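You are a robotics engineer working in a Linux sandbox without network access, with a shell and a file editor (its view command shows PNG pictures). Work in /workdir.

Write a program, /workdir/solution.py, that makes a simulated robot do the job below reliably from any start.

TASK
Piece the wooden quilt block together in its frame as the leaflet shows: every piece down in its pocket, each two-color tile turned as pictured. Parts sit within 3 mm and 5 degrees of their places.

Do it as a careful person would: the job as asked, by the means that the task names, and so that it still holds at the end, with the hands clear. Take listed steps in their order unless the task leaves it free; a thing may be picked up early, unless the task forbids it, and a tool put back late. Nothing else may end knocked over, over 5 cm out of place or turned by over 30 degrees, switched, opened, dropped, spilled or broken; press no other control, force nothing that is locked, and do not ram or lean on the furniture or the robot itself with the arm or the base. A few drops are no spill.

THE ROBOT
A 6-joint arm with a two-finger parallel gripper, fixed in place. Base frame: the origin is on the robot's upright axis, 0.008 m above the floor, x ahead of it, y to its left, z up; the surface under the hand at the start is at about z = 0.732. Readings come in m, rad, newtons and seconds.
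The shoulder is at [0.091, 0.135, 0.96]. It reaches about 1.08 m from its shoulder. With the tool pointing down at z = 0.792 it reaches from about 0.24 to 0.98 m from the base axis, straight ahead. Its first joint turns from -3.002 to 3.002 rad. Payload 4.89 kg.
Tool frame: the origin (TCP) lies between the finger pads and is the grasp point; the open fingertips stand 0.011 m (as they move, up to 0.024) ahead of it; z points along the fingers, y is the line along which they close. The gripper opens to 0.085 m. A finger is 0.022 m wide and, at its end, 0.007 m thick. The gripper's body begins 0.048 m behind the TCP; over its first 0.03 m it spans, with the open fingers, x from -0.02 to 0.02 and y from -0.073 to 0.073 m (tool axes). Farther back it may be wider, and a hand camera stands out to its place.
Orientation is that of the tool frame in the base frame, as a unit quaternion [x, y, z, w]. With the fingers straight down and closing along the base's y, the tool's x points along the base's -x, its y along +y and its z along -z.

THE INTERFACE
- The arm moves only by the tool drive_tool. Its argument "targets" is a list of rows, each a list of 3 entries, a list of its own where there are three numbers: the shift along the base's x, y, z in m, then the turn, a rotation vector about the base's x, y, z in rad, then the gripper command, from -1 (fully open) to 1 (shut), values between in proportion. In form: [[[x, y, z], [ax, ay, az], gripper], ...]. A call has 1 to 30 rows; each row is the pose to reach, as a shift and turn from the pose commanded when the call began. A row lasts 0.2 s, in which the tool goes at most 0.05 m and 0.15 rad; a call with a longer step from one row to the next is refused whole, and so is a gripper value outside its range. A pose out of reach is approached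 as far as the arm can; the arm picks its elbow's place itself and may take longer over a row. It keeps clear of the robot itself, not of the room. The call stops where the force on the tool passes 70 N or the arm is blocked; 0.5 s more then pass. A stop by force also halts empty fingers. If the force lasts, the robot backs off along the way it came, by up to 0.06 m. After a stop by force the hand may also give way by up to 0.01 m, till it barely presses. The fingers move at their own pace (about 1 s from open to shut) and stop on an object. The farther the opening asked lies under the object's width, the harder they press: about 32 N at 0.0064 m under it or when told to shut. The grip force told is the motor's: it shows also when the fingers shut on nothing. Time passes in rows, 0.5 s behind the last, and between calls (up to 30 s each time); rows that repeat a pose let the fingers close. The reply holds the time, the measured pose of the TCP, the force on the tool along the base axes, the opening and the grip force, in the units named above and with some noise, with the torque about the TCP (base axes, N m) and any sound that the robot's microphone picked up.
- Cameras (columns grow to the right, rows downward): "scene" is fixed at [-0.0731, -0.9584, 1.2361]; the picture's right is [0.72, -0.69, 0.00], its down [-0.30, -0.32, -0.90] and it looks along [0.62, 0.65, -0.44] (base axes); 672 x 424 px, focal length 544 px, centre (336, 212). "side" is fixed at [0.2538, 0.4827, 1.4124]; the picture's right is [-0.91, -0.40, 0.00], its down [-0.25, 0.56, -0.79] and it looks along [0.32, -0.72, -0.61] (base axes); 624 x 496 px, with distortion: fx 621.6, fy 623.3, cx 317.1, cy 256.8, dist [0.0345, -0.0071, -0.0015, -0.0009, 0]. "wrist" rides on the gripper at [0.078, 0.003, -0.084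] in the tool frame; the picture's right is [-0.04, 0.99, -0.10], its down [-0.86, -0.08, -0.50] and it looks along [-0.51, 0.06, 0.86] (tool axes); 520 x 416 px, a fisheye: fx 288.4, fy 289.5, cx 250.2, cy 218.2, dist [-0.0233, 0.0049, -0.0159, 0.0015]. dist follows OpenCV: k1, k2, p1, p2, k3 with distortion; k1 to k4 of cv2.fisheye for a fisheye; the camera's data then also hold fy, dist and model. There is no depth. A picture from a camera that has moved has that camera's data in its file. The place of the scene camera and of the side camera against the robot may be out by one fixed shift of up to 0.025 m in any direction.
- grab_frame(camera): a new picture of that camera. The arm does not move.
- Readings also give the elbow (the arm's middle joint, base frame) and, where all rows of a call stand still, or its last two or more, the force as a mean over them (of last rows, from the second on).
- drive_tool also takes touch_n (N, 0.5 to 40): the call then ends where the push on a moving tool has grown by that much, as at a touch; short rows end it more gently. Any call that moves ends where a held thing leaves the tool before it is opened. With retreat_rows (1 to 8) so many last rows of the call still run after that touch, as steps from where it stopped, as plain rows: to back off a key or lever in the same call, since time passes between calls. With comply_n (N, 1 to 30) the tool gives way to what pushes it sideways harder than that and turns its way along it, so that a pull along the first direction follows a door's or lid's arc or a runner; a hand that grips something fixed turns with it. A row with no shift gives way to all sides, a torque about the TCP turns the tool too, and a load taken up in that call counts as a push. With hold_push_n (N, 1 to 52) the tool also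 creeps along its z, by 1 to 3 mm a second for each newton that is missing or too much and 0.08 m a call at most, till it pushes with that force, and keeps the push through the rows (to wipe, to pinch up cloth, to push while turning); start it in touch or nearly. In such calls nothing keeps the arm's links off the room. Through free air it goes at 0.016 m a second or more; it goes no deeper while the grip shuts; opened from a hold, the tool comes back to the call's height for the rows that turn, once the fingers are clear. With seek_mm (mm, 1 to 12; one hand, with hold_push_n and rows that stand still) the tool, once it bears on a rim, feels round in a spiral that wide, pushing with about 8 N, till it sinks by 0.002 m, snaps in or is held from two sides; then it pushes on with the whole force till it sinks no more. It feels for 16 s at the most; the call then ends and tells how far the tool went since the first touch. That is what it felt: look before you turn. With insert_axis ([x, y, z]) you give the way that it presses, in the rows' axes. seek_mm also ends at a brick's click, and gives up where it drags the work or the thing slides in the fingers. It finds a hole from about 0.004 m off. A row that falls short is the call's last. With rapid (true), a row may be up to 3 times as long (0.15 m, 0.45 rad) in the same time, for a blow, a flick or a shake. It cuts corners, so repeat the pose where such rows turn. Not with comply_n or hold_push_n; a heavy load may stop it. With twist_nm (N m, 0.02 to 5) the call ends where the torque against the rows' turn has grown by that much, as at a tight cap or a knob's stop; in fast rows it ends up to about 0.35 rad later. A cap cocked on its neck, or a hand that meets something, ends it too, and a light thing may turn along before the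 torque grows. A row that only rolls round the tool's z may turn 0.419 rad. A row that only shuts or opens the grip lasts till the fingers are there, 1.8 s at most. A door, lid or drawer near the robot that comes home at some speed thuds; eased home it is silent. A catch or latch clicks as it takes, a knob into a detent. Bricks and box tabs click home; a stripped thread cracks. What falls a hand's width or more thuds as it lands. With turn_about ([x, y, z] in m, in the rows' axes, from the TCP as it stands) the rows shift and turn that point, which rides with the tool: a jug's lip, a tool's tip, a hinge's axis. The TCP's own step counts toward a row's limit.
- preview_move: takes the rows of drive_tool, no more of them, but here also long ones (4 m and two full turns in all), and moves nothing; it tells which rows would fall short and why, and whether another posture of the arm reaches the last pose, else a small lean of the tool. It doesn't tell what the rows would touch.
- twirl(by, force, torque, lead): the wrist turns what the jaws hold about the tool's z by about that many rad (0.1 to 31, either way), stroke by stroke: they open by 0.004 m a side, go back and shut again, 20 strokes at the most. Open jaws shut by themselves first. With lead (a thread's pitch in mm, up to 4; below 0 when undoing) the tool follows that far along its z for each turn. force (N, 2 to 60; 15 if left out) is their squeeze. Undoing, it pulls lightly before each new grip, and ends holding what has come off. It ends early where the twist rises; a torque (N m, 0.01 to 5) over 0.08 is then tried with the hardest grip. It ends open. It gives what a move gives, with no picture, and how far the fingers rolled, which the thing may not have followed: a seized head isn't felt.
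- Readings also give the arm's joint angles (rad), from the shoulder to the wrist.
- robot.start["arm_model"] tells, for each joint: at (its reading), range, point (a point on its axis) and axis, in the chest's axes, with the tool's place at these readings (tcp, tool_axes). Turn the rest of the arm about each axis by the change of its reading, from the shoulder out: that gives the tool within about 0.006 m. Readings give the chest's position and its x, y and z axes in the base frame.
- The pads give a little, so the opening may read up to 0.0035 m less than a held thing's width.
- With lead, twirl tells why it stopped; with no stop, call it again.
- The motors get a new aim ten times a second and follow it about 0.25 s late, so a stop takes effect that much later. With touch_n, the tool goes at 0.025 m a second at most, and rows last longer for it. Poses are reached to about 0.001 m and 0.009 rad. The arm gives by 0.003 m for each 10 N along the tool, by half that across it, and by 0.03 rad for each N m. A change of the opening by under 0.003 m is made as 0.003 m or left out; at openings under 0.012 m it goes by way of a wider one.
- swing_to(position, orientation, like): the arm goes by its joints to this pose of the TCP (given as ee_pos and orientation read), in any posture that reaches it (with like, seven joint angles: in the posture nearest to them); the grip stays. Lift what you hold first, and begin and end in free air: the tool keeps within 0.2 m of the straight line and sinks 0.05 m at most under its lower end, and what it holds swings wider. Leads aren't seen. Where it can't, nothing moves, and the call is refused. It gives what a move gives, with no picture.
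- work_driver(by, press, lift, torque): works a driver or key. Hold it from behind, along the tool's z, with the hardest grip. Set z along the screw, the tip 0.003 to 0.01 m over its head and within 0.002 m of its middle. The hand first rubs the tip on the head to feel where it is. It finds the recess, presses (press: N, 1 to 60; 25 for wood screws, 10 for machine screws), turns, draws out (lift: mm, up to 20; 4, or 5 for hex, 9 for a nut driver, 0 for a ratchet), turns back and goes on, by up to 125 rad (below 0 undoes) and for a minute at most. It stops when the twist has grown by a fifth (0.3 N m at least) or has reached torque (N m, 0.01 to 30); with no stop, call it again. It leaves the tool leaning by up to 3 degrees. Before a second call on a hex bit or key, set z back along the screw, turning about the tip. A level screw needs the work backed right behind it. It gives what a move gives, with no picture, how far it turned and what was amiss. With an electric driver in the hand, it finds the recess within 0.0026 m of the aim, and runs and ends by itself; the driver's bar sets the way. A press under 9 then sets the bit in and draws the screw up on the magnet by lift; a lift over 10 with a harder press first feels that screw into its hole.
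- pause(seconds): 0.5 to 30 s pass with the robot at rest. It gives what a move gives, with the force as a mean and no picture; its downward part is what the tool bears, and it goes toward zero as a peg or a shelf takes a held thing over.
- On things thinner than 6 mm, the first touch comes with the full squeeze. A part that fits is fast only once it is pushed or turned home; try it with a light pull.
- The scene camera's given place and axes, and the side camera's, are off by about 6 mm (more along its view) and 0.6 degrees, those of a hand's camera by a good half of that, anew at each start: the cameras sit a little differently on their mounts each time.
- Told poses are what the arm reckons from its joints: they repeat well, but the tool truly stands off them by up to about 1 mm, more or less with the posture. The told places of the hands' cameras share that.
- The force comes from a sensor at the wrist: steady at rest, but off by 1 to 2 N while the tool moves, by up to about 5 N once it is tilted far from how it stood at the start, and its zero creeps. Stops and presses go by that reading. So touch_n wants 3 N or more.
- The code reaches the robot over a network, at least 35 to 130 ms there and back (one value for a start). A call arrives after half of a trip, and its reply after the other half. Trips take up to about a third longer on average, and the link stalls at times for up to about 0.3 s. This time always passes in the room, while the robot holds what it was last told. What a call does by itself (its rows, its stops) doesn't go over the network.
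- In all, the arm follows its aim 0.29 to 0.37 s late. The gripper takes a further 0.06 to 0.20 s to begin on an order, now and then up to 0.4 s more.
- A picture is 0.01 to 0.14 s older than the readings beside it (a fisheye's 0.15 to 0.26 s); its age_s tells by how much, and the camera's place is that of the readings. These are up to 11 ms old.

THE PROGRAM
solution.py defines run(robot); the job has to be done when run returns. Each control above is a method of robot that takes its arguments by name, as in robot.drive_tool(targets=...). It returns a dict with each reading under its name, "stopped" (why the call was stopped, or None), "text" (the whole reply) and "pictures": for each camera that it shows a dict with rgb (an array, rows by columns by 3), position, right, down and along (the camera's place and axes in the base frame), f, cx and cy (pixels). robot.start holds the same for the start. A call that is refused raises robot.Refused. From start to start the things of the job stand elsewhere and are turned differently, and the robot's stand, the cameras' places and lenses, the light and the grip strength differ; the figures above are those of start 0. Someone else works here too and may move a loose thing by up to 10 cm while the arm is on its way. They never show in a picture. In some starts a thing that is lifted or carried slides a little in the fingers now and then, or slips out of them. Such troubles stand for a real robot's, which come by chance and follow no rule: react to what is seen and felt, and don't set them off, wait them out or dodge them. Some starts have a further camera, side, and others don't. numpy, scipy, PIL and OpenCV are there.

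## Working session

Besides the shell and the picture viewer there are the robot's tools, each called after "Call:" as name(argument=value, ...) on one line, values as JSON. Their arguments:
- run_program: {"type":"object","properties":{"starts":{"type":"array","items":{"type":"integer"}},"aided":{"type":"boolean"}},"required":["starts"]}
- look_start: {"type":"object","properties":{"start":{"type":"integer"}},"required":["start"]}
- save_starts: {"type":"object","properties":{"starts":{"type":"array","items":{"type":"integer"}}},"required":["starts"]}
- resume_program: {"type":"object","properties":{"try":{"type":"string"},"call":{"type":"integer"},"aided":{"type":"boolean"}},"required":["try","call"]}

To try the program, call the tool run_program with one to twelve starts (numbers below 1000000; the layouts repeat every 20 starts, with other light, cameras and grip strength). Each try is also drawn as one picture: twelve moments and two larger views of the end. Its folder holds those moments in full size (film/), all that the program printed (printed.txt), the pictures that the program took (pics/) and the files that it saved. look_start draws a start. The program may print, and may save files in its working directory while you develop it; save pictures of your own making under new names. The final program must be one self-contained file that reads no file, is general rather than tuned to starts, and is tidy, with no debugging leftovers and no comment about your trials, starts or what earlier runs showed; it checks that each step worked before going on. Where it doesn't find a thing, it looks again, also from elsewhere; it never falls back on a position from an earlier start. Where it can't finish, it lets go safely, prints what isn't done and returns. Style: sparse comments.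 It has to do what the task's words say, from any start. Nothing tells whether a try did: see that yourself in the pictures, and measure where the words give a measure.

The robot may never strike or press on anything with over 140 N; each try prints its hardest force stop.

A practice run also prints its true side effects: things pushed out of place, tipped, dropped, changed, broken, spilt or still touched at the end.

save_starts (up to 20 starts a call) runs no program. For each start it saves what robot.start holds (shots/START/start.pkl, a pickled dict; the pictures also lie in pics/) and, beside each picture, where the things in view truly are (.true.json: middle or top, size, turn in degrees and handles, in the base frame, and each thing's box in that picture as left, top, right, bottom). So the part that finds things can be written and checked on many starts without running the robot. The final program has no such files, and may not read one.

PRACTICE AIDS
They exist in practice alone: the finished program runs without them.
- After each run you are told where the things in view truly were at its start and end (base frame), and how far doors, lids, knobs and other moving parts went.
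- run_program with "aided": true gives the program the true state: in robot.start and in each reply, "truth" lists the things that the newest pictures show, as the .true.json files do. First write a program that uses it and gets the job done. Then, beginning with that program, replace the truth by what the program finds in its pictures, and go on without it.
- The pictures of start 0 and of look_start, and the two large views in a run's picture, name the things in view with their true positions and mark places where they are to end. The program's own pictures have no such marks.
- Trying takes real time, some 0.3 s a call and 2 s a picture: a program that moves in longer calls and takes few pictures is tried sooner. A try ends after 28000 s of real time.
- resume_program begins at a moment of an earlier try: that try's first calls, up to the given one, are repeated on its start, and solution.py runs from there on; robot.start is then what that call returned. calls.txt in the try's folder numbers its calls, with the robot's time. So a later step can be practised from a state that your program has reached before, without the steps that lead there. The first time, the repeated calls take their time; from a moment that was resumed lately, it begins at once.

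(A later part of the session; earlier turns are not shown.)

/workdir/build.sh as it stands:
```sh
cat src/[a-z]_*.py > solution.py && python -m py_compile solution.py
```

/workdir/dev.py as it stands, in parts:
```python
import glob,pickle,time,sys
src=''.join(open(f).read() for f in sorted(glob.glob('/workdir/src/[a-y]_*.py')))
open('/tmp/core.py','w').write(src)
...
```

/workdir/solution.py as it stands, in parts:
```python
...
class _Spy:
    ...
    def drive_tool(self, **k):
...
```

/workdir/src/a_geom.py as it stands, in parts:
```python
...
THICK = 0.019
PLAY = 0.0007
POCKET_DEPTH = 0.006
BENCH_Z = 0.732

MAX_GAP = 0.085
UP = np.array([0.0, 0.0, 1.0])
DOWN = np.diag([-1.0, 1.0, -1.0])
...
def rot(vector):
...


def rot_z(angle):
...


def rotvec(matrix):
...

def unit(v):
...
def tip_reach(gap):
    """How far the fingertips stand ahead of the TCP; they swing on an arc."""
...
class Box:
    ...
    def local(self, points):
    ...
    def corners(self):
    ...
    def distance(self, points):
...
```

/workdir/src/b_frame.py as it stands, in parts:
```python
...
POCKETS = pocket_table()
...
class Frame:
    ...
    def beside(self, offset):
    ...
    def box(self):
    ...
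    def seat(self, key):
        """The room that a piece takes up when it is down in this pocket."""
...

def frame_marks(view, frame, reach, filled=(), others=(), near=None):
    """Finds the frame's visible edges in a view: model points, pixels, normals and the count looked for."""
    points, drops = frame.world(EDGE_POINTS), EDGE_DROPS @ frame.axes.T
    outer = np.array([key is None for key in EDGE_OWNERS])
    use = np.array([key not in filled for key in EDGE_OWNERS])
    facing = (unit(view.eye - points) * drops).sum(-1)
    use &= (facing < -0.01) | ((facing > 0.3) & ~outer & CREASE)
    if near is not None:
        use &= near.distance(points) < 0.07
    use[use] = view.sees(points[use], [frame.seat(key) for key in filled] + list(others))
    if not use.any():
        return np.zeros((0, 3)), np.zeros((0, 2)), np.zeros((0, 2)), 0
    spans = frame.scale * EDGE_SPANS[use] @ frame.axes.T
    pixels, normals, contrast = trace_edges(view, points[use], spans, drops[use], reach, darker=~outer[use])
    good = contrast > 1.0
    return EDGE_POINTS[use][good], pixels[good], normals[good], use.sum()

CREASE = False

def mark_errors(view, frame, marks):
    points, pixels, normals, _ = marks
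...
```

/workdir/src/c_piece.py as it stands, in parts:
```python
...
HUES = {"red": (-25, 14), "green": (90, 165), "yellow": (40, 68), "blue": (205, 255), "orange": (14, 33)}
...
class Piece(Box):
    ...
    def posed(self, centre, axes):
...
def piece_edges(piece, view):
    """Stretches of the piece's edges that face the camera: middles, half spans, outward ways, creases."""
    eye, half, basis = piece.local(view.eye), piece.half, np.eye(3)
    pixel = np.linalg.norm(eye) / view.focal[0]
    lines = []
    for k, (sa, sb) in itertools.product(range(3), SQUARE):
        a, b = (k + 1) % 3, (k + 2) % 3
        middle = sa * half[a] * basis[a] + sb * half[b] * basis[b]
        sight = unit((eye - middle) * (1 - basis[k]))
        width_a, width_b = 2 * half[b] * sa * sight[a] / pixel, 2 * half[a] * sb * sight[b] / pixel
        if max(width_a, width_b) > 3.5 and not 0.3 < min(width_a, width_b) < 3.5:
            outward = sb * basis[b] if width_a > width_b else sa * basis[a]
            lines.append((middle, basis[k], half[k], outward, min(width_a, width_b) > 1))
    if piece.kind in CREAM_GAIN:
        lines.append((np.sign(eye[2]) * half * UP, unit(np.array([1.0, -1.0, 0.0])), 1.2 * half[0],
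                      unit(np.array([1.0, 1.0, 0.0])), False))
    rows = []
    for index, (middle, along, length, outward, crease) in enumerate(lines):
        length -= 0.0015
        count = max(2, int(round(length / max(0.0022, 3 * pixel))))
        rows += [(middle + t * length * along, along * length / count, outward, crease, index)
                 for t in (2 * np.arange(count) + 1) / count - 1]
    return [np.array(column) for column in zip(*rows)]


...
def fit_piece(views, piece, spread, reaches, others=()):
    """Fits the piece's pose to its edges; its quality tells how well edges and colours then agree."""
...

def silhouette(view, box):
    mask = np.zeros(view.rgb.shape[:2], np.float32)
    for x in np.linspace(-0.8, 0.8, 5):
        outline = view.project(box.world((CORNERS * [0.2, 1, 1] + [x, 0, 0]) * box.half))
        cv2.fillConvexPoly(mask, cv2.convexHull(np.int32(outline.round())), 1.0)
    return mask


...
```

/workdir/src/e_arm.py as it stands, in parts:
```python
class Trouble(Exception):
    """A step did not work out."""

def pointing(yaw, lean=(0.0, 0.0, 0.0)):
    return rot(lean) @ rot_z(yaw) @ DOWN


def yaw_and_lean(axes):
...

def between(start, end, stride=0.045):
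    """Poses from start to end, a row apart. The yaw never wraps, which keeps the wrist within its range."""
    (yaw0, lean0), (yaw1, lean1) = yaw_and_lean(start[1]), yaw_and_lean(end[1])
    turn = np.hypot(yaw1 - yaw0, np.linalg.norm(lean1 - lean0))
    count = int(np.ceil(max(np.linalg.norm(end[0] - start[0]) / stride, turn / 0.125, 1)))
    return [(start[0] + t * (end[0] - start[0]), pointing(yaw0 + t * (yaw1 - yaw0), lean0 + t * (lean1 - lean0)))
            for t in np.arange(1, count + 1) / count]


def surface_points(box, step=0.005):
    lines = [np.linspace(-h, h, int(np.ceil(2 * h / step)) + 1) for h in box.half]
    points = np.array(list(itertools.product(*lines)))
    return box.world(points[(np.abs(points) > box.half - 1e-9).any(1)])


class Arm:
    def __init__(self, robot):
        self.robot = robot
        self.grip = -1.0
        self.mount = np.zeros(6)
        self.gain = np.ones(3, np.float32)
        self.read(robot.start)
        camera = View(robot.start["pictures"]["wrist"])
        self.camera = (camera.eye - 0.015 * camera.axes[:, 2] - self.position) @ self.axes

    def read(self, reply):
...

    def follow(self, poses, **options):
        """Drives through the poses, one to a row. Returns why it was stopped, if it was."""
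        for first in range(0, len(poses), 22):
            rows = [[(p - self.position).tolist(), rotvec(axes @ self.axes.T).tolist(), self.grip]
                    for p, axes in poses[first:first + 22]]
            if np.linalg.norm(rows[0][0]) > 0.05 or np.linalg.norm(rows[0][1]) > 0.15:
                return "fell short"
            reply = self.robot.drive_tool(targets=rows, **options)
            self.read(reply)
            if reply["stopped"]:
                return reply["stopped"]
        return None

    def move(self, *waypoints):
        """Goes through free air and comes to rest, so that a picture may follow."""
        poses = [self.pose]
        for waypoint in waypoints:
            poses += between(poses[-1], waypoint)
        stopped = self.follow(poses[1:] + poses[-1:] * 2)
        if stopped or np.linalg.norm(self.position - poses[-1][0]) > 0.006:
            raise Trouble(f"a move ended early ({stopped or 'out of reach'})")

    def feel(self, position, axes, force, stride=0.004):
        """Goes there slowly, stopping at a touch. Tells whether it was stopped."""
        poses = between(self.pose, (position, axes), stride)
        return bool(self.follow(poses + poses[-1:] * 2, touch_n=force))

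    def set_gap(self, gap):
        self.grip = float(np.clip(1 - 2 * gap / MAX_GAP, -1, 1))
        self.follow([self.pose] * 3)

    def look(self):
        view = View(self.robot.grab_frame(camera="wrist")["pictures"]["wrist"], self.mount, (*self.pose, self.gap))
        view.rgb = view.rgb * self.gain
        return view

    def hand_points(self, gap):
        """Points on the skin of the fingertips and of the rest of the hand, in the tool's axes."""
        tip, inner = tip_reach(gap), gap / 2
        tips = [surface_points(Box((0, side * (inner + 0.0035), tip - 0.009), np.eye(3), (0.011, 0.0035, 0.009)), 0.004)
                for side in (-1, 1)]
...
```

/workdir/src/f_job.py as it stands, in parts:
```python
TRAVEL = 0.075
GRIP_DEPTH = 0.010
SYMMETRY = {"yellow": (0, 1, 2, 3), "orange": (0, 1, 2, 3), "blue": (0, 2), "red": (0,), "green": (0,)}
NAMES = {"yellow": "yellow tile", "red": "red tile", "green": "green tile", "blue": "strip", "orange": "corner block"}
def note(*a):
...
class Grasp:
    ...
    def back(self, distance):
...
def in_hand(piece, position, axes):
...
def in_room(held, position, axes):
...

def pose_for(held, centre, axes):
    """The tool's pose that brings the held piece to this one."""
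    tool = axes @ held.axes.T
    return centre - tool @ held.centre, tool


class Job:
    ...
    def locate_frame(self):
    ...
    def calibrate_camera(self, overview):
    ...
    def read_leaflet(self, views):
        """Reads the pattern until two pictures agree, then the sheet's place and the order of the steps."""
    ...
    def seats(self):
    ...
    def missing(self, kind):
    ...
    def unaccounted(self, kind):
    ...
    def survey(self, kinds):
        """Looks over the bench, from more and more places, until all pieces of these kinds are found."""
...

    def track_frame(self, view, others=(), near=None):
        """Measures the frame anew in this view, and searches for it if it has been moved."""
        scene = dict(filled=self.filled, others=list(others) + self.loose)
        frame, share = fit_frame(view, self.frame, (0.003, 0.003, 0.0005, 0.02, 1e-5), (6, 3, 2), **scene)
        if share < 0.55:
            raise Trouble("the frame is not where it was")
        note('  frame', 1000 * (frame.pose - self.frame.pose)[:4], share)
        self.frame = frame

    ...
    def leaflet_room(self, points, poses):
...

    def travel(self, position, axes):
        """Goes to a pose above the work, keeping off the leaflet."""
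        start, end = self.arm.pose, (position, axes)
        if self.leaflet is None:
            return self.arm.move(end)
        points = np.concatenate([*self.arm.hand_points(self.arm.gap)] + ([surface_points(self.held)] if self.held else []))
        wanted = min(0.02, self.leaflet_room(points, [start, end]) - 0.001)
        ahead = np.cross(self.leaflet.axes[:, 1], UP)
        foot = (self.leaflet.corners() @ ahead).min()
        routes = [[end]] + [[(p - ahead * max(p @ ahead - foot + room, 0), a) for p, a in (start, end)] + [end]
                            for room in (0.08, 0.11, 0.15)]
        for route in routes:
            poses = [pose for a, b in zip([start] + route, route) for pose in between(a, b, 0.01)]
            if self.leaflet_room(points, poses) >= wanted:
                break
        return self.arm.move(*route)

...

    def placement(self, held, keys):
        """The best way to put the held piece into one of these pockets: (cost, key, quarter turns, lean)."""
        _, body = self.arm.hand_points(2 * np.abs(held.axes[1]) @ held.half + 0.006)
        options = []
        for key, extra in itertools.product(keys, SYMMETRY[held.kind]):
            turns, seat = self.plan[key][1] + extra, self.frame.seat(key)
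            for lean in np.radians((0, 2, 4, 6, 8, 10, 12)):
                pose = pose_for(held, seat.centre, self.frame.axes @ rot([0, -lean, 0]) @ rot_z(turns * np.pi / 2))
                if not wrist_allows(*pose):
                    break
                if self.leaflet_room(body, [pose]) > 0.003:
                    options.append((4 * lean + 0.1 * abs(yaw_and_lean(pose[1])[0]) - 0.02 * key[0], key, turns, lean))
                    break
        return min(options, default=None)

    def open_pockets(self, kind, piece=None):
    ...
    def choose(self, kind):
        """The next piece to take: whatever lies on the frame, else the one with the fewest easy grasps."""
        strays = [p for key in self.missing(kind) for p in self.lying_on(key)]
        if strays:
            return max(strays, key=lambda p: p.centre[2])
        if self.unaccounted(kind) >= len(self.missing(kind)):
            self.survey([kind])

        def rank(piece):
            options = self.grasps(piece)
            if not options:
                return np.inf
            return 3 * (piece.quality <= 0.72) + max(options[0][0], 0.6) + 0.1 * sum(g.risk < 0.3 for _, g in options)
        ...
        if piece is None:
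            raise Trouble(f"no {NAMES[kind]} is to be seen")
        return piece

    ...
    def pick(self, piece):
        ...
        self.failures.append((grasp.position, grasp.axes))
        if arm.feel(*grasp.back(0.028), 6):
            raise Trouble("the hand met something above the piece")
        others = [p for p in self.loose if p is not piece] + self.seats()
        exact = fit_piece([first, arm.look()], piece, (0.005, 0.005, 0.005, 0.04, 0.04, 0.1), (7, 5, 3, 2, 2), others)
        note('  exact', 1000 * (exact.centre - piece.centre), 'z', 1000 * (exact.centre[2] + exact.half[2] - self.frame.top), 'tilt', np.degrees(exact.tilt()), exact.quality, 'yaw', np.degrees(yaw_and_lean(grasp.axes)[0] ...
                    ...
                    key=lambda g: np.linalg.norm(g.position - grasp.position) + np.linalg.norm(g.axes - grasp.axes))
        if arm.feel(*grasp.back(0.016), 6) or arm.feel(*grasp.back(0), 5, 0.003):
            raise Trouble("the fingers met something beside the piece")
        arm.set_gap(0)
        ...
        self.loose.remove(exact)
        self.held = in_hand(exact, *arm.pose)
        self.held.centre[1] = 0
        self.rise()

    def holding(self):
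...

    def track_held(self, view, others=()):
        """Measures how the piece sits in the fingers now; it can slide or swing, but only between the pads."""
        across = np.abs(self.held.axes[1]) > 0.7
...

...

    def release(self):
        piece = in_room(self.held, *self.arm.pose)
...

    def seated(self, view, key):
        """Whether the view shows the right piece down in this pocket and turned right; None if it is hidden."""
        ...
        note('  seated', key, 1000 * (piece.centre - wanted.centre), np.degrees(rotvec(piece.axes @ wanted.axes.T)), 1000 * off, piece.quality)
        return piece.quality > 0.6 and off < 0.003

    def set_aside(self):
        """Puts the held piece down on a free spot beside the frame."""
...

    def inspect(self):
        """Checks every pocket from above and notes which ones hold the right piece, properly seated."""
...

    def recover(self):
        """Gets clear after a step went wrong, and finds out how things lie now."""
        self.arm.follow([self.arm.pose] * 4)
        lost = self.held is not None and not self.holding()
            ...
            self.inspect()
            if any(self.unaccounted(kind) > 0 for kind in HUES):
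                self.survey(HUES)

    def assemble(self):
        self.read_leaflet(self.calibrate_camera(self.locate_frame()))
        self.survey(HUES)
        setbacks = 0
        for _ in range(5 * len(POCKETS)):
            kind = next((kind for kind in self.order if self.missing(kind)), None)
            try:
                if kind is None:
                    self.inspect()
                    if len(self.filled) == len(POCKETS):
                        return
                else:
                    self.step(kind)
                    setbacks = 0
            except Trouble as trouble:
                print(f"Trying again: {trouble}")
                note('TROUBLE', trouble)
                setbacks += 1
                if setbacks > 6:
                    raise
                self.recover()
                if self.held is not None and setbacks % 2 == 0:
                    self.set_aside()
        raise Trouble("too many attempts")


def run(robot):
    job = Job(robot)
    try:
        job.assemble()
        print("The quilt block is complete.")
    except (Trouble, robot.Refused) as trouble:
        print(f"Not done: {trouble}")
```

View /tmp/a.png

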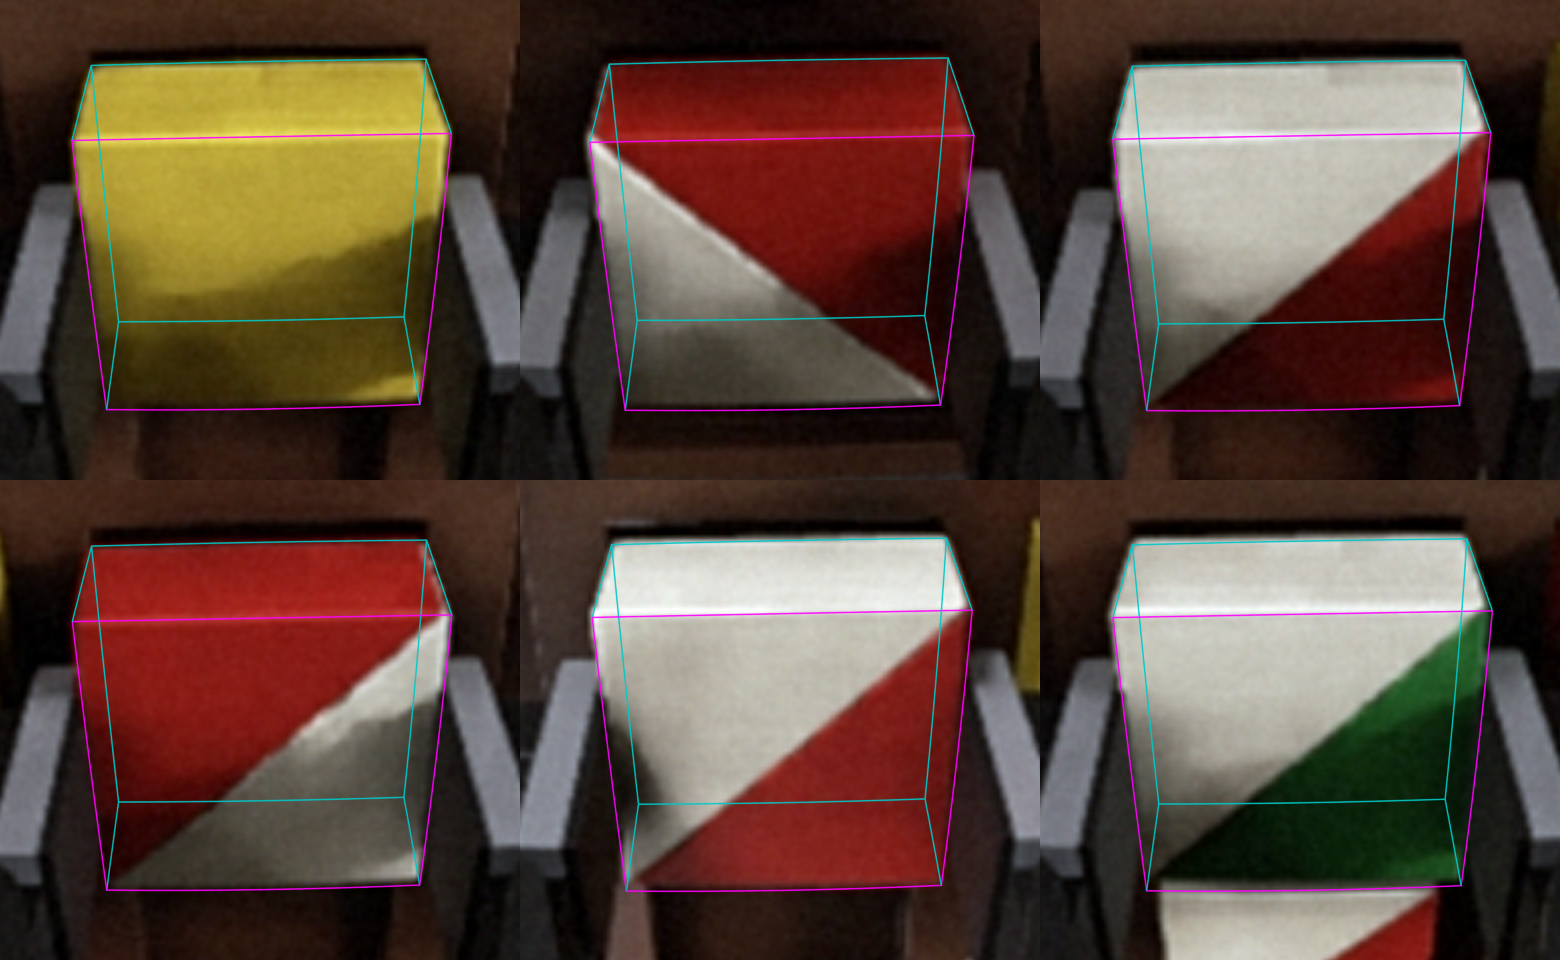

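```bash
cd /workdir && python - <<'E'
import re
def sub(path, old, new, count=1):
    s=open(path).read()
    assert old in s, (path, old[:60])
    open(path,'w').write(s.replace(old,new,count))
def between_marks(path, a, b, new):
    s=open(path).read()
    i=s.index(a); j=s.index(b,i) if b else len(s)
    open(path,'w').write(s[:i]+new+s[j:])
A,B,Cc,E_,F='src/a_geom.py','src/b_frame.py','src/c_piece.py','src/e_arm.py','src/f_job.py'
sub(A,'PLAY = 0.0007\nPOCKET_DEPTH = 0.006','PLAY = 0.0007\nBEVEL = 0.00015\nPOCKET_DEPTH = 0.0073')
sub(B,'others=(), near=None):\n    """Finds the frame','others=()):\n    """Finds the frame')
sub(B,'''    facing = (unit(view.eye - points) * drops).sum(-1)
    use &= (facing < -0.01) | ((facing > 0.3) & ~outer & CREASE)
    if near is not None:
        use &= near.distance(points) < 0.07
''','''    use &= (unit(view.eye - points) * drops).sum(-1) < -0.01
''')
sub(B,'\nCREASE = False\n','\n')
sub(Cc,'piece.local(view.eye), piece.half, np.eye(3)','piece.local(view.eye), piece.half - BEVEL, np.eye(3)')
sub(Cc,'''def silhouette(view, box):''','''def gauge_piece(views, piece, frame, others):
    """Measures a loose piece from close by; what is nearly level, or nearly as high as the frame, is taken to be so."""
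    piece = fit_piece(views, piece, (0.005, 0.005, 0.005, 0.04, 0.04, 0.1), (7, 5, 3, 2, 2), others)
    if (np.abs(piece.axes[2, :2]) * piece.half[:2]).max() > 0.0012:
        return piece
    level = piece.posed(piece.centre, rot_z(np.arctan2(piece.axes[1, 0], piece.axes[0, 0])))
    step = frame.top - level.half[2] - level.centre[2]
    flush = abs(step) < 0.0025
    level.centre[2] += flush * step
    return fit_piece(views, level, (0.005, 0.005, 1e-6 if flush else 0.005, 1e-5, 1e-5, 0.1), (3, 2), others)


def silhouette(view, box):''')

between_marks(E_,'def between(start','def surface_points','''def blend(start, end, t):
    """A pose part of the way from start to end. The yaw never wraps, which keeps the wrist within its range."""
    (yaw0, lean0), (yaw1, lean1) = yaw_and_lean(start[1]), yaw_and_lean(end[1])
    return start[0] + t * (end[0] - start[0]), pointing(yaw0 + t * (yaw1 - yaw0), lean0 + t * (lean1 - lean0))


def path(waypoints, stride=0.045, swing=0.125):
    """Poses a row apart that lead from the first waypoint through the others."""
    poses = []
    for start, end in zip(waypoints, waypoints[1:]):
        (yaw0, lean0), (yaw1, lean1) = yaw_and_lean(start[1]), yaw_and_lean(end[1])
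        turn = np.hypot(yaw1 - yaw0, np.linalg.norm(lean1 - lean0))
        count = int(np.ceil(max(np.linalg.norm(end[0] - start[0]) / stride, turn / swing, 1)))
        poses += [blend(start, end, (k + 1) / count) for k in range(count)]
    return poses


''')
sub(E_,'''        self.read(robot.start)
''','''        self.read(robot.start)
        self.aim = self.pose
''')
between_marks(E_,'    def follow(self','    def look(self','''    def follow(self, poses, **options):
        """Drives through the poses, one to a row, and keeps track of the commanded pose. Returns why it stopped."""
        for first in range(0, len(poses), 22):
            part = poses[first:first + 22]
            rows = [[(p - self.aim[0]).tolist(), rotvec(axes @ self.aim[1].T).tolist(), self.grip] for p, axes in part]
            try:
                reply = self.robot.drive_tool(targets=rows, **options)
            except self.robot.Refused as refusal:
                raise Trouble(f"a move was refused ({refusal})") from refusal
            self.read(reply)
            stopped = reply["stopped"]
            if stopped and "row's line" in stopped:
                self.aim = min(path([self.aim] + part, 0.0002, 0.004), key=self.distance_to)
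            elif stopped or np.linalg.norm(self.position - part[-1][0]) > 0.008:
                self.aim, stopped = self.pose, stopped or "out of reach"
            else:
                self.aim = part[-1]
            if stopped:
                return stopped
        return None

    def distance_to(self, pose):
        return np.hypot(np.linalg.norm(pose[0] - self.position), 0.04 * np.linalg.norm(pose[1] - self.axes))

    def move(self, *waypoints, stride=0.045):
        """Goes through free air and comes to rest, so that a picture may follow."""
        stopped = self.follow(path([self.aim, *waypoints], stride) + [waypoints[-1]] * 2)
        if stopped:
            raise Trouble(f"a move ended early ({stopped})")
        self.aim = blend(self.aim, self.pose, 0.15)

    def feel(self, *waypoints, force, stride=0.004):
        """Goes slowly, stopping at a touch. Tells whether it was stopped."""
        stopped = self.follow(path([self.aim, *waypoints], stride, 30 * stride) + [waypoints[-1]], touch_n=force)
        if stopped and "left the tool" in stopped:
            raise Trouble("the piece slipped out of the fingers")
        return bool(stopped)

    def set_gap(self, gap):
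        self.grip = float(np.clip(1 - 2 * gap / MAX_GAP, -1, 1))
        self.follow([self.aim] * 3)

''')

between_marks(F,'    def travel(self','    def placement(self','''    def route(self, start, end):
        """Waypoints from start to end that keep the hand and what it holds off the leaflet."""
        if self.leaflet is None:
            return [end]
        points = np.concatenate([*self.arm.hand_points(self.arm.gap)] + ([surface_points(self.held)] if self.held else []))
        wanted = min(0.02, self.leaflet_room(points, [start, end]) - 0.001)
        ahead = np.cross(self.leaflet.axes[:, 1], UP)
        foot = (self.leaflet.corners() @ ahead).min()
        routes = [[end]] + [[(p - ahead * max(p @ ahead - foot + room, 0), a) for p, a in (start, end)] + [end]
                            for room in (0.08, 0.11, 0.15)]
        return next((r for r in routes if self.leaflet_room(points, path([start] + r, 0.01)) >= wanted), routes[-1])

    def travel(self, position, axes):
        self.arm.move(*self.route(self.arm.aim, (position, axes)))

    def carry(self, position, axes):
        """Takes the held piece away from the bench's edge and to above this pose, no higher than it has to go."""
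        start, ahead = self.arm.aim, self.frame.axes[:, 0]
        inward = start[0] + ahead * np.clip((self.frame.centre - start[0]) @ ahead - 0.07, 0, 0.07), start[1]
        waypoints = [start, inward] if np.linalg.norm(position - start[0]) > 0.1 else [start]
        boxes = self.seats() + self.loose
        tops = [box.corners()[:, 2].max() for box in boxes]
        clearance = 0.009 + 0.1 * self.held.half.max()
        height, poses = start[0][2], []
        for p, a in [start] + path(waypoints + self.route(waypoints[-1], (position, axes)), 0.03):
            points = surface_points(in_room(self.held, p, a), 0.012)
            below = [top for box, top in zip(boxes, tops) if box.distance(points * [1, 1, 0] + box.centre * UP).min() < 0.04]
            height = max(height, p[2] + max(below + [self.frame.top]) + clearance - points[:, 2].min())
            poses.append((np.append(p[:2], height), a))
        self.arm.move(*path([start, poses[0]], 0.012), *poses)

    def rise(self):
        position, axes = self.arm.aim
        height = self.frame.top + (CARRY if self.held else TRAVEL) - position[2]
        if height > 0.002:
            self.arm.move((position + axes[:, 2] * height / axes[2, 2], axes), stride=0.02)

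''')
sub(F,'TRAVEL = 0.075\nGRIP_DEPTH = 0.010','TRAVEL = 0.075\nCARRY = 0.06\nGRIP_DEPTH = 0.0102')
sub(F,'def track_frame(self, view, others=(), near=None)','def track_frame(self, view, others=())')
sub(F,'arm.feel(*grasp.back(0.028), 6)','arm.feel(grasp.back(0.028), grasp.back(0.028), force=6)')
sub(F,'exact = fit_piece([first, arm.look()], piece, (0.005, 0.005, 0.005, 0.04, 0.04, 0.1), (7, 5, 3, 2, 2), others)','exact = gauge_piece([first, arm.look()], piece, self.frame, others)')
sub(F,'arm.feel(*grasp.back(0.016), 6) or arm.feel(*grasp.back(0), 5, 0.003)','arm.feel(grasp.back(0.016), grasp.back(0.016), grasp.back(0), force=5, stride=0.003)')
between_marks(F,'        self.held = in_hand(exact, *arm.pose)','    def release(self','''        self.held = between_pads(in_hand(exact, *arm.pose))

    def holding(self):
        return self.held is not None and self.arm.gap > 2 * self.held.half.min() - 0.006

    def track_held(self, view):
        """Measures how the piece sits in the fingers now; it can slide or swing, but only between the pads."""
        held, pose, others = self.held, self.arm.pose, self.seats()
        lengthwise, across, _ = np.abs(held.axes) > 0.7
        fixed = np.concatenate([np.where(lengthwise, 0.004, np.where(across, 0.0005, 1e-6)), np.full(3, 1e-5)])
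        free = np.concatenate([np.where(across, 0.0005, 0.004), np.where(across, 0.05, 1e-5)])
        best = fit_piece([view], in_room(held, *pose), free, (6, 4, 3, 2, 2), others)
        for x, z, swing in itertools.product((0, -0.006, 0.006, -0.012, 0.012), (0, 0.006), (0, -0.15, 0.15, -0.35, 0.35)):
            if best.quality > 0.8:
                break
            pads, turn = (tip_reach(self.arm.gap) - 0.005) * UP, rot([0, swing, 0])
            guess = held.posed(pads + turn @ (held.centre + (x, 0, z) - pads), turn @ held.axes)
            fit = fit_piece([view], in_room(guess, *pose), free, (9, 6, 4, 3, 2, 2), others)
            best = fit if fit.quality > best.quality + 0.03 else best
        steady = fit_piece([view], in_room(held, *pose), fixed, (6, 4, 3), others)
        sunk = ((best.corners() - steady.corners()) @ pose[1])[:, 2]
        h = in_hand(best, *pose); note('  held', 1000 * (h.centre - held.centre), np.degrees(rotvec(h.axes @ held.axes.T))[1], best.quality, 'steady', 1000 * (in_hand(steady, *pose).centre - held.centre)[:2], steady.quality)
        if max(best.quality, steady.quality) < 0.45:
            raise Trouble(f"the {NAMES[held.kind]} cannot be made out in the fingers")
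        if steady.quality > best.quality - 0.05 or (abs(sunk.mean()) < 0.0013 and sunk.std() < 0.0013):
            best = steady
        note('  SLID') if best is not steady else None
        self.held = in_hand(best, *pose)
        return best

    def measure(self):
        """Frame and held piece from one picture, so that the camera's own errors cancel between them."""
        view = self.arm.look()
        piece = self.track_held(view)
        self.track_frame(view, [Box(piece.centre, piece.axes, piece.half + 0.001)])

    def place(self, key, turns, lean):
        """Dips a corner of the piece into the pocket, slides it to the pocket's corner, levels it and lowers it."""
        arm, half, depth = self.arm, self.frame.seat(key).half, POCKET_DEPTH * self.frame.scale
        slopes = np.minimum(0.0028 / half[:2], 0.21)
        last = np.arange(2) == np.argmax(half[:2])
        corner = np.array([-1, 1 if key[1] > 0 else -1])

        def pose_at(height, shift=0.0, tilt=0):
            pitch, roll = corner * np.maximum(tilt * slopes, (lean, 0))
            axes = self.frame.axes @ (rot([0, pitch, 0]) @ rot([-roll, 0, 0]) if last[0] else
                                      rot([-roll, 0, 0]) @ rot([0, pitch, 0]))
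            rim = self.frame.beside([*(self.frame.scale * POCKETS[key][0] + corner * (half[:2] + shift)), 0])
            return pose_for(self.held, rim + axes @ [*(-corner * half[:2]), half[2] + height], axes @ rot_z(turns * np.pi / 2))

        note('place', key, turns, np.degrees(lean), np.degrees(yaw_and_lean(pose_at(0)[1])[0]))
        self.carry(*pose_at(0.02))
        self.measure()
        for margin in (0.0013, 0.0018, 0.0023, 0.0028):
            away, against = -margin - PLAY, margin - PLAY
            if arm.feel(pose_at(0.015, away, 1), pose_at(0.004, away, 1), pose_at(0.004, away, 1), force=6):
                raise Trouble("something is in the way above the pocket")
            self.measure()
            s1 = arm.feel(pose_at(0.003, away, 1), pose_at(-0.003, away, 1), force=4, stride=0.0012)
            dip = min(arm.aim[0][2] - pose_at(0, away, 1)[0][2] + 0.0003, 0)
            f1 = arm.force
            s2 = arm.feel(pose_at(dip, away, 1), pose_at(dip, against, 1), pose_at(dip, against, 1), pose_at(dip, against, last),
                     pose_at(dip, against), force=10, stride=0.0012)
            f2 = arm.force
            s3 = arm.feel(pose_at(dip - 0.001), pose_at(-depth - 0.001), force=6, stride=0.0012)
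            short = arm.position[2] - pose_at(-depth)[0][2]
            note('  insert', 1000 * margin, s1, s2, s3, 'dip', 1000 * dip, 'end', 1000 * (arm.position - pose_at(-depth)[0]), f1, f2, arm.force)
            if short < 0.0015 or self.seated(arm.look(), key):
                return self.release()
            arm.move(pose_at(0.006), stride=0.004)
        raise Trouble(f"the {NAMES[self.held.kind]} does not go into its pocket")

''')
sub(F,'def pose_for(held','''def between_pads(held):
    """The piece as the closing fingers leave it: centred, with two faces flat on the pads."""
    k = np.argmax(np.abs(held.axes[1]))
    turn = np.cross(held.axes[:, k] * np.sign(held.axes[1, k]), [0, 1, 0])
    return held.posed(held.centre * [1, 0, 1], rot(turn) @ held.axes)


def pose_for(held''')
sub(F,'off < 0.003','off < 0.004')
between_marks(F,'''        self.rise()
        self.travel(position + UP * 0.065''','    def inspect(self','''        self.carry(position, axes)
        if not self.arm.feel((position + UP * 0.006, axes), force=4):
            self.arm.feel((position - UP * 0.012, axes), force=4, stride=0.0015)
        self.loose.append(self.release())

    def step(self, kind):
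        if self.held is None:
            self.pick(self.choose(kind))
        placement = self.placement(self.held, self.open_pockets(kind)) if self.held.kind == kind else None
        if placement is None:
            return self.set_aside()
        key = placement[1]
        self.place(*placement[1:])
        view = self.arm.look()
        self.track_frame(view, [self.frame.seat(key)])
        if not self.seated(view, key):
            raise Trouble(f"the {NAMES[kind]} does not sit right")
        self.filled.add(key)

''')
sub(F,'self.arm.follow([self.arm.pose] * 4)','self.arm.follow([self.arm.aim] * 4)')
between_marks(F,'    def assemble(self',None,'''    def assemble(self):
        self.read_leaflet(self.calibrate_camera(self.locate_frame()))
        self.survey(HUES)
        setbacks, upset = 0, False
        for _ in range(6 * len(POCKETS)):
            try:
                if upset:
                    self.recover()
                    if self.held is not None and setbacks % 2 == 0:
                        self.set_aside()
                    upset = False
                kind = next((kind for kind in self.order if self.missing(kind)), None)
                if kind is not None:
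                    self.step(kind)
                    setbacks = 0
                    continue
                self.inspect()
                if not any(self.missing(kind) for kind in self.order):
                    return
            except Lost as lost:
                note('LOST', lost)
                self.order.remove(lost.args[0])
            except Trouble as trouble:
                print(f"Trying again: {trouble}")
                note('TROUBLE', trouble)
                setbacks, upset = setbacks + 1, True
                if setbacks > 8:
                    raise
        raise Trouble("too many attempts")

    def withdraw(self):
        """Puts down what is still in the hand and takes the hand clear of the work."""
        arm = self.arm
        if self.holding():
            try:
                self.set_aside()
            except Trouble:
                arm.feel((arm.position * [1, 1, 0] + UP * self.frame.top, arm.aim[1]), force=4, stride=0.003)
                self.release()
        if self.frame is not None:
            self.held = None
            self.rise()
            self.travel(self.frame.beside((-0.06, 0, 0.2)), DOWN)

    def report(self):
        left = [f"{len(self.missing(kind))} x {name}" for kind, name in NAMES.items() if self.missing(kind)]
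        if not self.plan:
            print("Not done: no piece has been placed.")
        else:
            print(f"Not done: still to be placed are {', '.join(left)}." if left else "The quilt block is complete.")


def run(robot):
    job = Job(robot)
    for stage in (job.assemble, job.withdraw):
        try:
            stage()
        except Trouble as trouble:
            print(f"Stopped: {trouble}")
    job.report()
''')
sub(F,'''raise Trouble(f"no {NAMES[kind]} is to be seen")''','raise Lost(kind)')
sub(F,'''            if any(self.unaccounted(kind) > 0 for kind in HUES):
                self.survey(HUES)''','''            if any(self.unaccounted(kind) > 0 for kind in self.order):
                self.survey(self.order)''')
sub(E_,'''def pointing(''','''class Lost(Exception):
    """No further piece of a kind is to be found."""


def pointing(''')
E
cat > ed.py <<'E'
def sub(path, old, new, count=1):
    s=open(path).read()
    assert old in s, (path, old[:60])
    open(path,'w').write(s.replace(old,new,count))
def span(path, a, b, new):
    s=open(path).read()
    i=s.index(a); j=s.index(b,i) if b else len(s)
    open(path,'w').write(s[:i]+new+s[j:])
A,B,C,D,E,F,Z=['/workdir/src/'+n+'.py' for n in 'a_geom b_frame c_piece d_leaflet e_arm f_job z_dev'.split()]
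E
grep -n "between(" src/*.py; sh build.sh; python -m pyflakes solution.py 2>&1 | head
```

```text
python3.13: No module named pyflakes
```

Call:
run_program(starts=[1,2,19,7], aided=true)

```text
start 1: the program ran to its end; ended at 894 s after 494 calls; force stops 0; side effects: none; picture: runs/006_start1/film.png
truly, at the start (base frame, m): quilt frame middle [0.588, -0.167, 0.751], turned -93.0 degrees; yellow middle tile middle [0.583, 0.0, 0.751], turned -58.0 degrees; red and cream tile middle [0.696, 0.083, 0.751], turned -150.0 degrees; green and cream tile middle [0.735, 0.212, 0.751], turned -130.0 degrees; blue border strip middle [0.491, -0.441, 0.751], turned 98.0 degrees; orange corner block middle [0.498, -0.31, 0.751], turned 85.0 degrees; red and cream tile middle [0.627, 0.066, 0.751], turned -11.0 degrees; green and cream tile middle [0.427, 0.088, 0.751], turned 138.0 degrees; blue border strip middle [0.559, -0.493, 0.751], turned 117.0 degrees; orange corner block middle [0.428, -0.406, 0.751], turned -101.0 degrees; red and cream tile middle [0.56, 0.214, 0.751], turned -39.0 degrees; green and cream tile middle [0.687, -0.005, 0.751], turned -174.0 degrees; blue border strip middle [0.61, -0.45, 0.751], turned 91.0 degrees; orange corner block middle [0.609, -0.329, 0.751], turned -78.0 degrees; red and cream tile middle [0.421, -0.136, 0.751], turned -122.0 degrees; green and cream tile middle [0.506, 0.096, 0.751], turned -156.0 degrees
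truly, at the end (base frame, m): quilt frame middle [0.585, -0.166, 0.751], turned -93.0 degrees; yellow middle tile middle [0.586, -0.166, 0.762], turned -93.0 degrees; red and cream tile middle [0.582, -0.222, 0.762], turned 177.0 degrees; green and cream tile middle [0.527, -0.219, 0.762], turned 178.0 degrees; blue border strip middle [0.485, -0.161, 0.762], turned -93.0 degrees; orange corner block middle [0.495, -0.314, 0.751], turned 82.0 degrees; red and cream tile middle [0.588, -0.11, 0.762], turned -2.0 degrees; green and cream tile middle [0.644, -0.113, 0.762], turned -2.0 degrees; blue border strip middle [0.581, -0.267, 0.762], turned 178.0 degrees; orange corner block middle [0.428, -0.406, 0.751], turned -101.0 degrees; red and cream tile middle [0.641, -0.168, 0.762], turned -93.0 degrees; green and cream tile middle [0.639, -0.224, 0.762], turned -93.0 degrees; blue border strip middle [0.686, -0.17, 0.762], turned -92.0 degrees; orange corner block middle [0.681, -0.271, 0.762], turned 178.0 degrees; red and cream tile middle [0.53, -0.163, 0.762], turned 87.0 degrees; green and cream tile middle [0.532, -0.107, 0.762], turned 88.0 degrees
Trying again: a move ended early (stopped in row 16: the held thing left the tool; the commanded pose is now the measured one)
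Trying again: the fingers did not close on the strip
Trying again: the piece slipped out of the fingers
Trying again: the strip does not go into its pocket
Trying again: the strip does not sit right
Trying again: the frame is not where it was
Trying again: the frame is not where it was
Trying again: the corner block does not sit right
Trying again: the frame is not where it was
Trying again: the fingers met something beside the piece
Trying again: the frame is not to be seen
Trying again: the frame is not to be seen
Trying again: the frame is not to be seen
Trying again: the frame is not to be seen
Stopped: the frame is not to be seen
Not done: still to be placed are 4 x red tile, 3 x green tile, 3 x strip, 3 x corner block.

start 2: the program ran to its end; ended at 452 s after 292 calls; force stops 0; side effects: none; picture: runs/006_start2/film.png
truly, at the start (base frame, m): quilt frame middle [0.508, -0.093, 0.752], turned -102.0 degrees; yellow middle tile middle [0.529, 0.338, 0.748], turned 72.0 degrees; green and cream tile middle [0.542, 0.186, 0.752], turned 21.0 degrees; red and cream tile middle [0.462, 0.238, 0.752], turned 111.0 degrees; blue border strip middle [0.451, -0.345, 0.752], turned 91.0 degrees; orange corner block middle [0.376, -0.238, 0.752], turned -21.0 degrees; green and cream tile middle [0.396, 0.306, 0.752], turned 30.0 degrees; red and cream tile middle [0.509, 0.104, 0.752], turned 159.0 degrees; blue border strip middle [0.496, -0.361, 0.752], turned 102.0 degrees; orange corner block middle [0.408, -0.331, 0.752], turned -70.0 degrees; green and cream tile middle [0.709, 0.234, 0.744], turned -139.0 degrees; red and cream tile middle [0.363, 0.182, 0.752], turned -21.0 degrees; blue border strip middle [0.556, -0.352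, 0.752], turned 97.0 degrees; orange corner block middle [0.38, -0.366, 0.752], turned 137.0 degrees; green and cream tile middle [0.47, 0.299, 0.752], turned 114.0 degrees; red and cream tile middle [0.325, -0.056, 0.749], turned -78.0 degrees
truly, at the end (base frame, m): quilt frame middle [0.507, -0.093, 0.752], turned -101.0 degrees; yellow middle tile middle [0.507, -0.094, 0.763], turned 79.0 degrees; green and cream tile middle [0.559, -0.105, 0.763], turned -101.0 degrees; red and cream tile middle [0.465, -0.03, 0.763], turned 79.0 degrees; blue border strip middle [0.451, -0.345, 0.752], turned 91.0 degrees; orange corner block middle [0.376, -0.238, 0.752], turned -21.0 degrees; green and cream tile middle [0.454, -0.082, 0.763], turned 79.0 degrees; red and cream tile middle [0.444, -0.135, 0.763], turned 169.0 degrees; blue border strip middle [0.496, -0.361, 0.752], turned 102.0 degrees; orange corner block middle [0.408, -0.331, 0.752], turned -70.0 degrees; green and cream tile middle [0.496, -0.146, 0.763], turned 169.0 degrees; red and cream tile middle [0.57, -0.051, 0.763], turned -11.0 degrees; blue border strip middle [0.556, -0.352, 0.752], turned 97.0 degrees; orange corner block middle [0.38, -0.366, 0.752], turned 137.0 degrees; green and cream tile middle [0.518, -0.041, 0.763], turned -11.0 degrees; red and cream tile middle [0.324, -0.056, 0.749], turned -79.0 degrees
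Trying again: a move ended early (out of reach)
Trying again: a move ended early (out of reach)
Trying again: a move ended early (out of reach)
Trying again: a move ended early (out of reach)
Trying again: a move ended early (out of reach)
Trying again: a move ended early (out of reach)
Trying again: the fingers met something beside the piece
Trying again: a move ended early (out of reach)
Trying again: the fingers met something beside the piece
Stopped: the fingers met something beside the piece
Not done: still to be placed are 1 x red tile, 1 x green tile, 4 x strip, 4 x corner block.

start 19: the program ran to its end; ended at 989 s after 523 calls; force stops 0; side effects: none; picture: runs/006_start19/film.png
truly, at the start (base frame, m): quilt frame middle [0.548, -0.191, 0.748], turned -84.0 degrees; yellow middle tile middle [0.501, 0.151, 0.748], turned 94.0 degrees; green and cream tile middle [0.351, 0.089, 0.748], turned -118.0 degrees; red and cream tile middle [0.44, 0.027, 0.748], turned 1.0 degrees; blue border strip middle [0.491, -0.455, 0.748], turned 94.0 degrees; orange corner block middle [0.439, -0.389, 0.748], turned 3.0 degrees; green and cream tile middle [0.356, 0.206, 0.745], turned 0.0 degrees; red and cream tile middle [0.534, 0.0, 0.748], turned 5.0 degrees; blue border strip middle [0.534, -0.45, 0.748], turned 87.0 degrees; orange corner block middle [0.589, -0.363, 0.748], turned 88.0 degrees; green and cream tile middle [0.722, 0.114, 0.74], turned 19.0 degrees; red and cream tile middle [0.426, 0.154, 0.748], turned -67.0 degrees; blue border strip middle [0.604, -0.468, 0.748], turned 93.0 degrees; orange corner block middle [0.406, -0.34, 0.748], turned 105.0 degrees; green and cream tile middle [0.516, 0.218, 0.745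], turned -120.0 degrees; red and cream tile middle [0.641, 0.161, 0.748], turned 131.0 degrees
truly, at the end (base frame, m): quilt frame middle [0.547, -0.191, 0.748], turned -83.0 degrees; yellow middle tile middle [0.548, -0.19, 0.76], turned 97.0 degrees; green and cream tile middle [0.603, -0.185, 0.76], turned -83.0 degrees; red and cream tile middle [0.597, -0.128, 0.76], turned 7.0 degrees; blue border strip middle [0.535, -0.089, 0.76], turned -173.0 degrees; orange corner block middle [0.483, -0.007, 0.748], turned 6.0 degrees; green and cream tile middle [0.491, -0.198, 0.76], turned 97.0 degrees; red and cream tile middle [0.611, -0.241, 0.76], turned -83.0 degrees; blue border strip middle [0.445, -0.202, 0.76], turned -83.0 degrees; orange corner block middle [0.456, -0.304, 0.76], turned 97.0 degrees; green and cream tile middle [0.54, -0.135, 0.76], turned 7.0 degrees; red and cream tile middle [0.497, -0.254, 0.76], turned -173.0 degrees; blue border strip middle [0.558, -0.293, 0.76], turned -173.0 degrees; orange corner block middle [0.661, -0.282, 0.762], turned 97.0 degrees; green and cream tile middle [0.554, -0.247, 0.76], turned -174.0 degrees; red and cream tile middle [0.483, -0.14, 0.76], turned 97.0 degrees
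Trying again: the strip does not sit right
Trying again: the strip does not sit right
Trying again: the corner block does not sit right
Trying again: the frame is not where it was
Trying again: the frame is not where it was
Trying again: the frame is not where it was
Trying again: the frame is not where it was
Trying again: the frame is not where it was
Trying again: the corner block cannot be made out in the fingers
Trying again: something is in the way above the pocket
Trying again: the frame is not where it was
Trying again: the corner block is not where it was
Trying again: the fingers met something beside the piece
Trying again: the frame is not where it was
Trying again: the frame is not where it was
Trying again: the frame is not where it was
Stopped: the frame is not where it was
Not done: still to be placed are 3 x corner block.

start 7: the program ran to its end; ended at 1012 s after 548 calls; force stops 0; side effects: none; picture: runs/006_start7/film.png
truly, at the start (base frame, m): quilt frame middle [0.63, -0.193, 0.758], turned -93.0 degrees; yellow middle tile middle [0.642, 0.213, 0.751], turned -9.0 degrees; green and cream tile middle [0.559, 0.111, 0.758], turned 138.0 degrees; red and cream tile middle [0.492, 0.151, 0.758], turned -125.0 degrees; blue border strip middle [0.533, -0.441, 0.758], turned 99.0 degrees; orange corner block middle [0.463, -0.286, 0.758], turned 100.0 degrees; green and cream tile middle [0.675, 0.126, 0.758], turned -179.0 degrees; red and cream tile middle [0.64, 0.001, 0.758], turned 123.0 degrees; blue border strip middle [0.582, -0.453, 0.758], turned 102.0 degrees; orange corner block middle [0.477, -0.382, 0.758], turned -70.0 degrees; green and cream tile middle [0.796, 0.187, 0.755], turned -114.0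 degrees; red and cream tile middle [0.531, 0.22, 0.755], turned 137.0 degrees; blue border strip middle [0.664, -0.429, 0.758], turned 86.0 degrees; orange corner block middle [0.48, -0.434, 0.758], turned 46.0 degrees; green and cream tile middle [0.482, -0.04, 0.758], turned -14.0 degrees; red and cream tile middle [0.481, 0.031, 0.758], turned 142.0 degrees
truly, at the end (base frame, m): quilt frame middle [0.627, -0.193, 0.758], turned -93.0 degrees; yellow middle tile middle [0.627, -0.194, 0.77], turned -93.0 degrees; green and cream tile middle [0.569, -0.191, 0.77], turned 87.0 degrees; red and cream tile middle [0.682, -0.254, 0.77], turned -92.0 degrees; blue border strip middle [0.532, -0.44, 0.758], turned 99.0 degrees; orange corner block middle [0.462, -0.286, 0.758], turned 100.0 degrees; green and cream tile middle [0.624, -0.251, 0.77], turned 178.0 degrees; red and cream tile middle [0.572, -0.132, 0.77], turned 87.0 degrees; blue border strip middle [0.636, -0.004, 0.758], turned 177.0 degrees; orange corner block middle [0.477, -0.382, 0.758], turned -70.0 degrees; green and cream tile middle [0.685, -0.195, 0.77], turned -93.0 degrees; red and cream tile middle [0.688, -0.138, 0.77], turned -3.0 degrees; blue border strip middle [0.663, -0.429, 0.758], turned 86.0 degrees; orange corner block middle [0.48, -0.434, 0.758], turned 46.0 degrees; green and cream tile middle [0.629, -0.135, 0.77], turned -2.0 degrees; red and cream tile middle [0.566, -0.248, 0.77], turned 178.0 degrees
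Trying again: a move ended early (stopped in row 5: the held thing left the tool; the commanded pose is now the measured one)
Trying again: the piece slipped out of the fingers
Trying again: the strip does not go into its pocket
Trying again: the strip does not go into its pocket
Trying again: the strip does not go into its pocket
Trying again: the strip does not go into its pocket
Trying again: the strip does not go into its pocket
Trying again: the strip does not go into its pocket
Trying again: the strip does not go into its pocket
Trying again: the strip does not go into its pocket
Stopped: the strip does not go into its pocket
Not done: still to be placed are 3 x strip, 4 x corner block.
```

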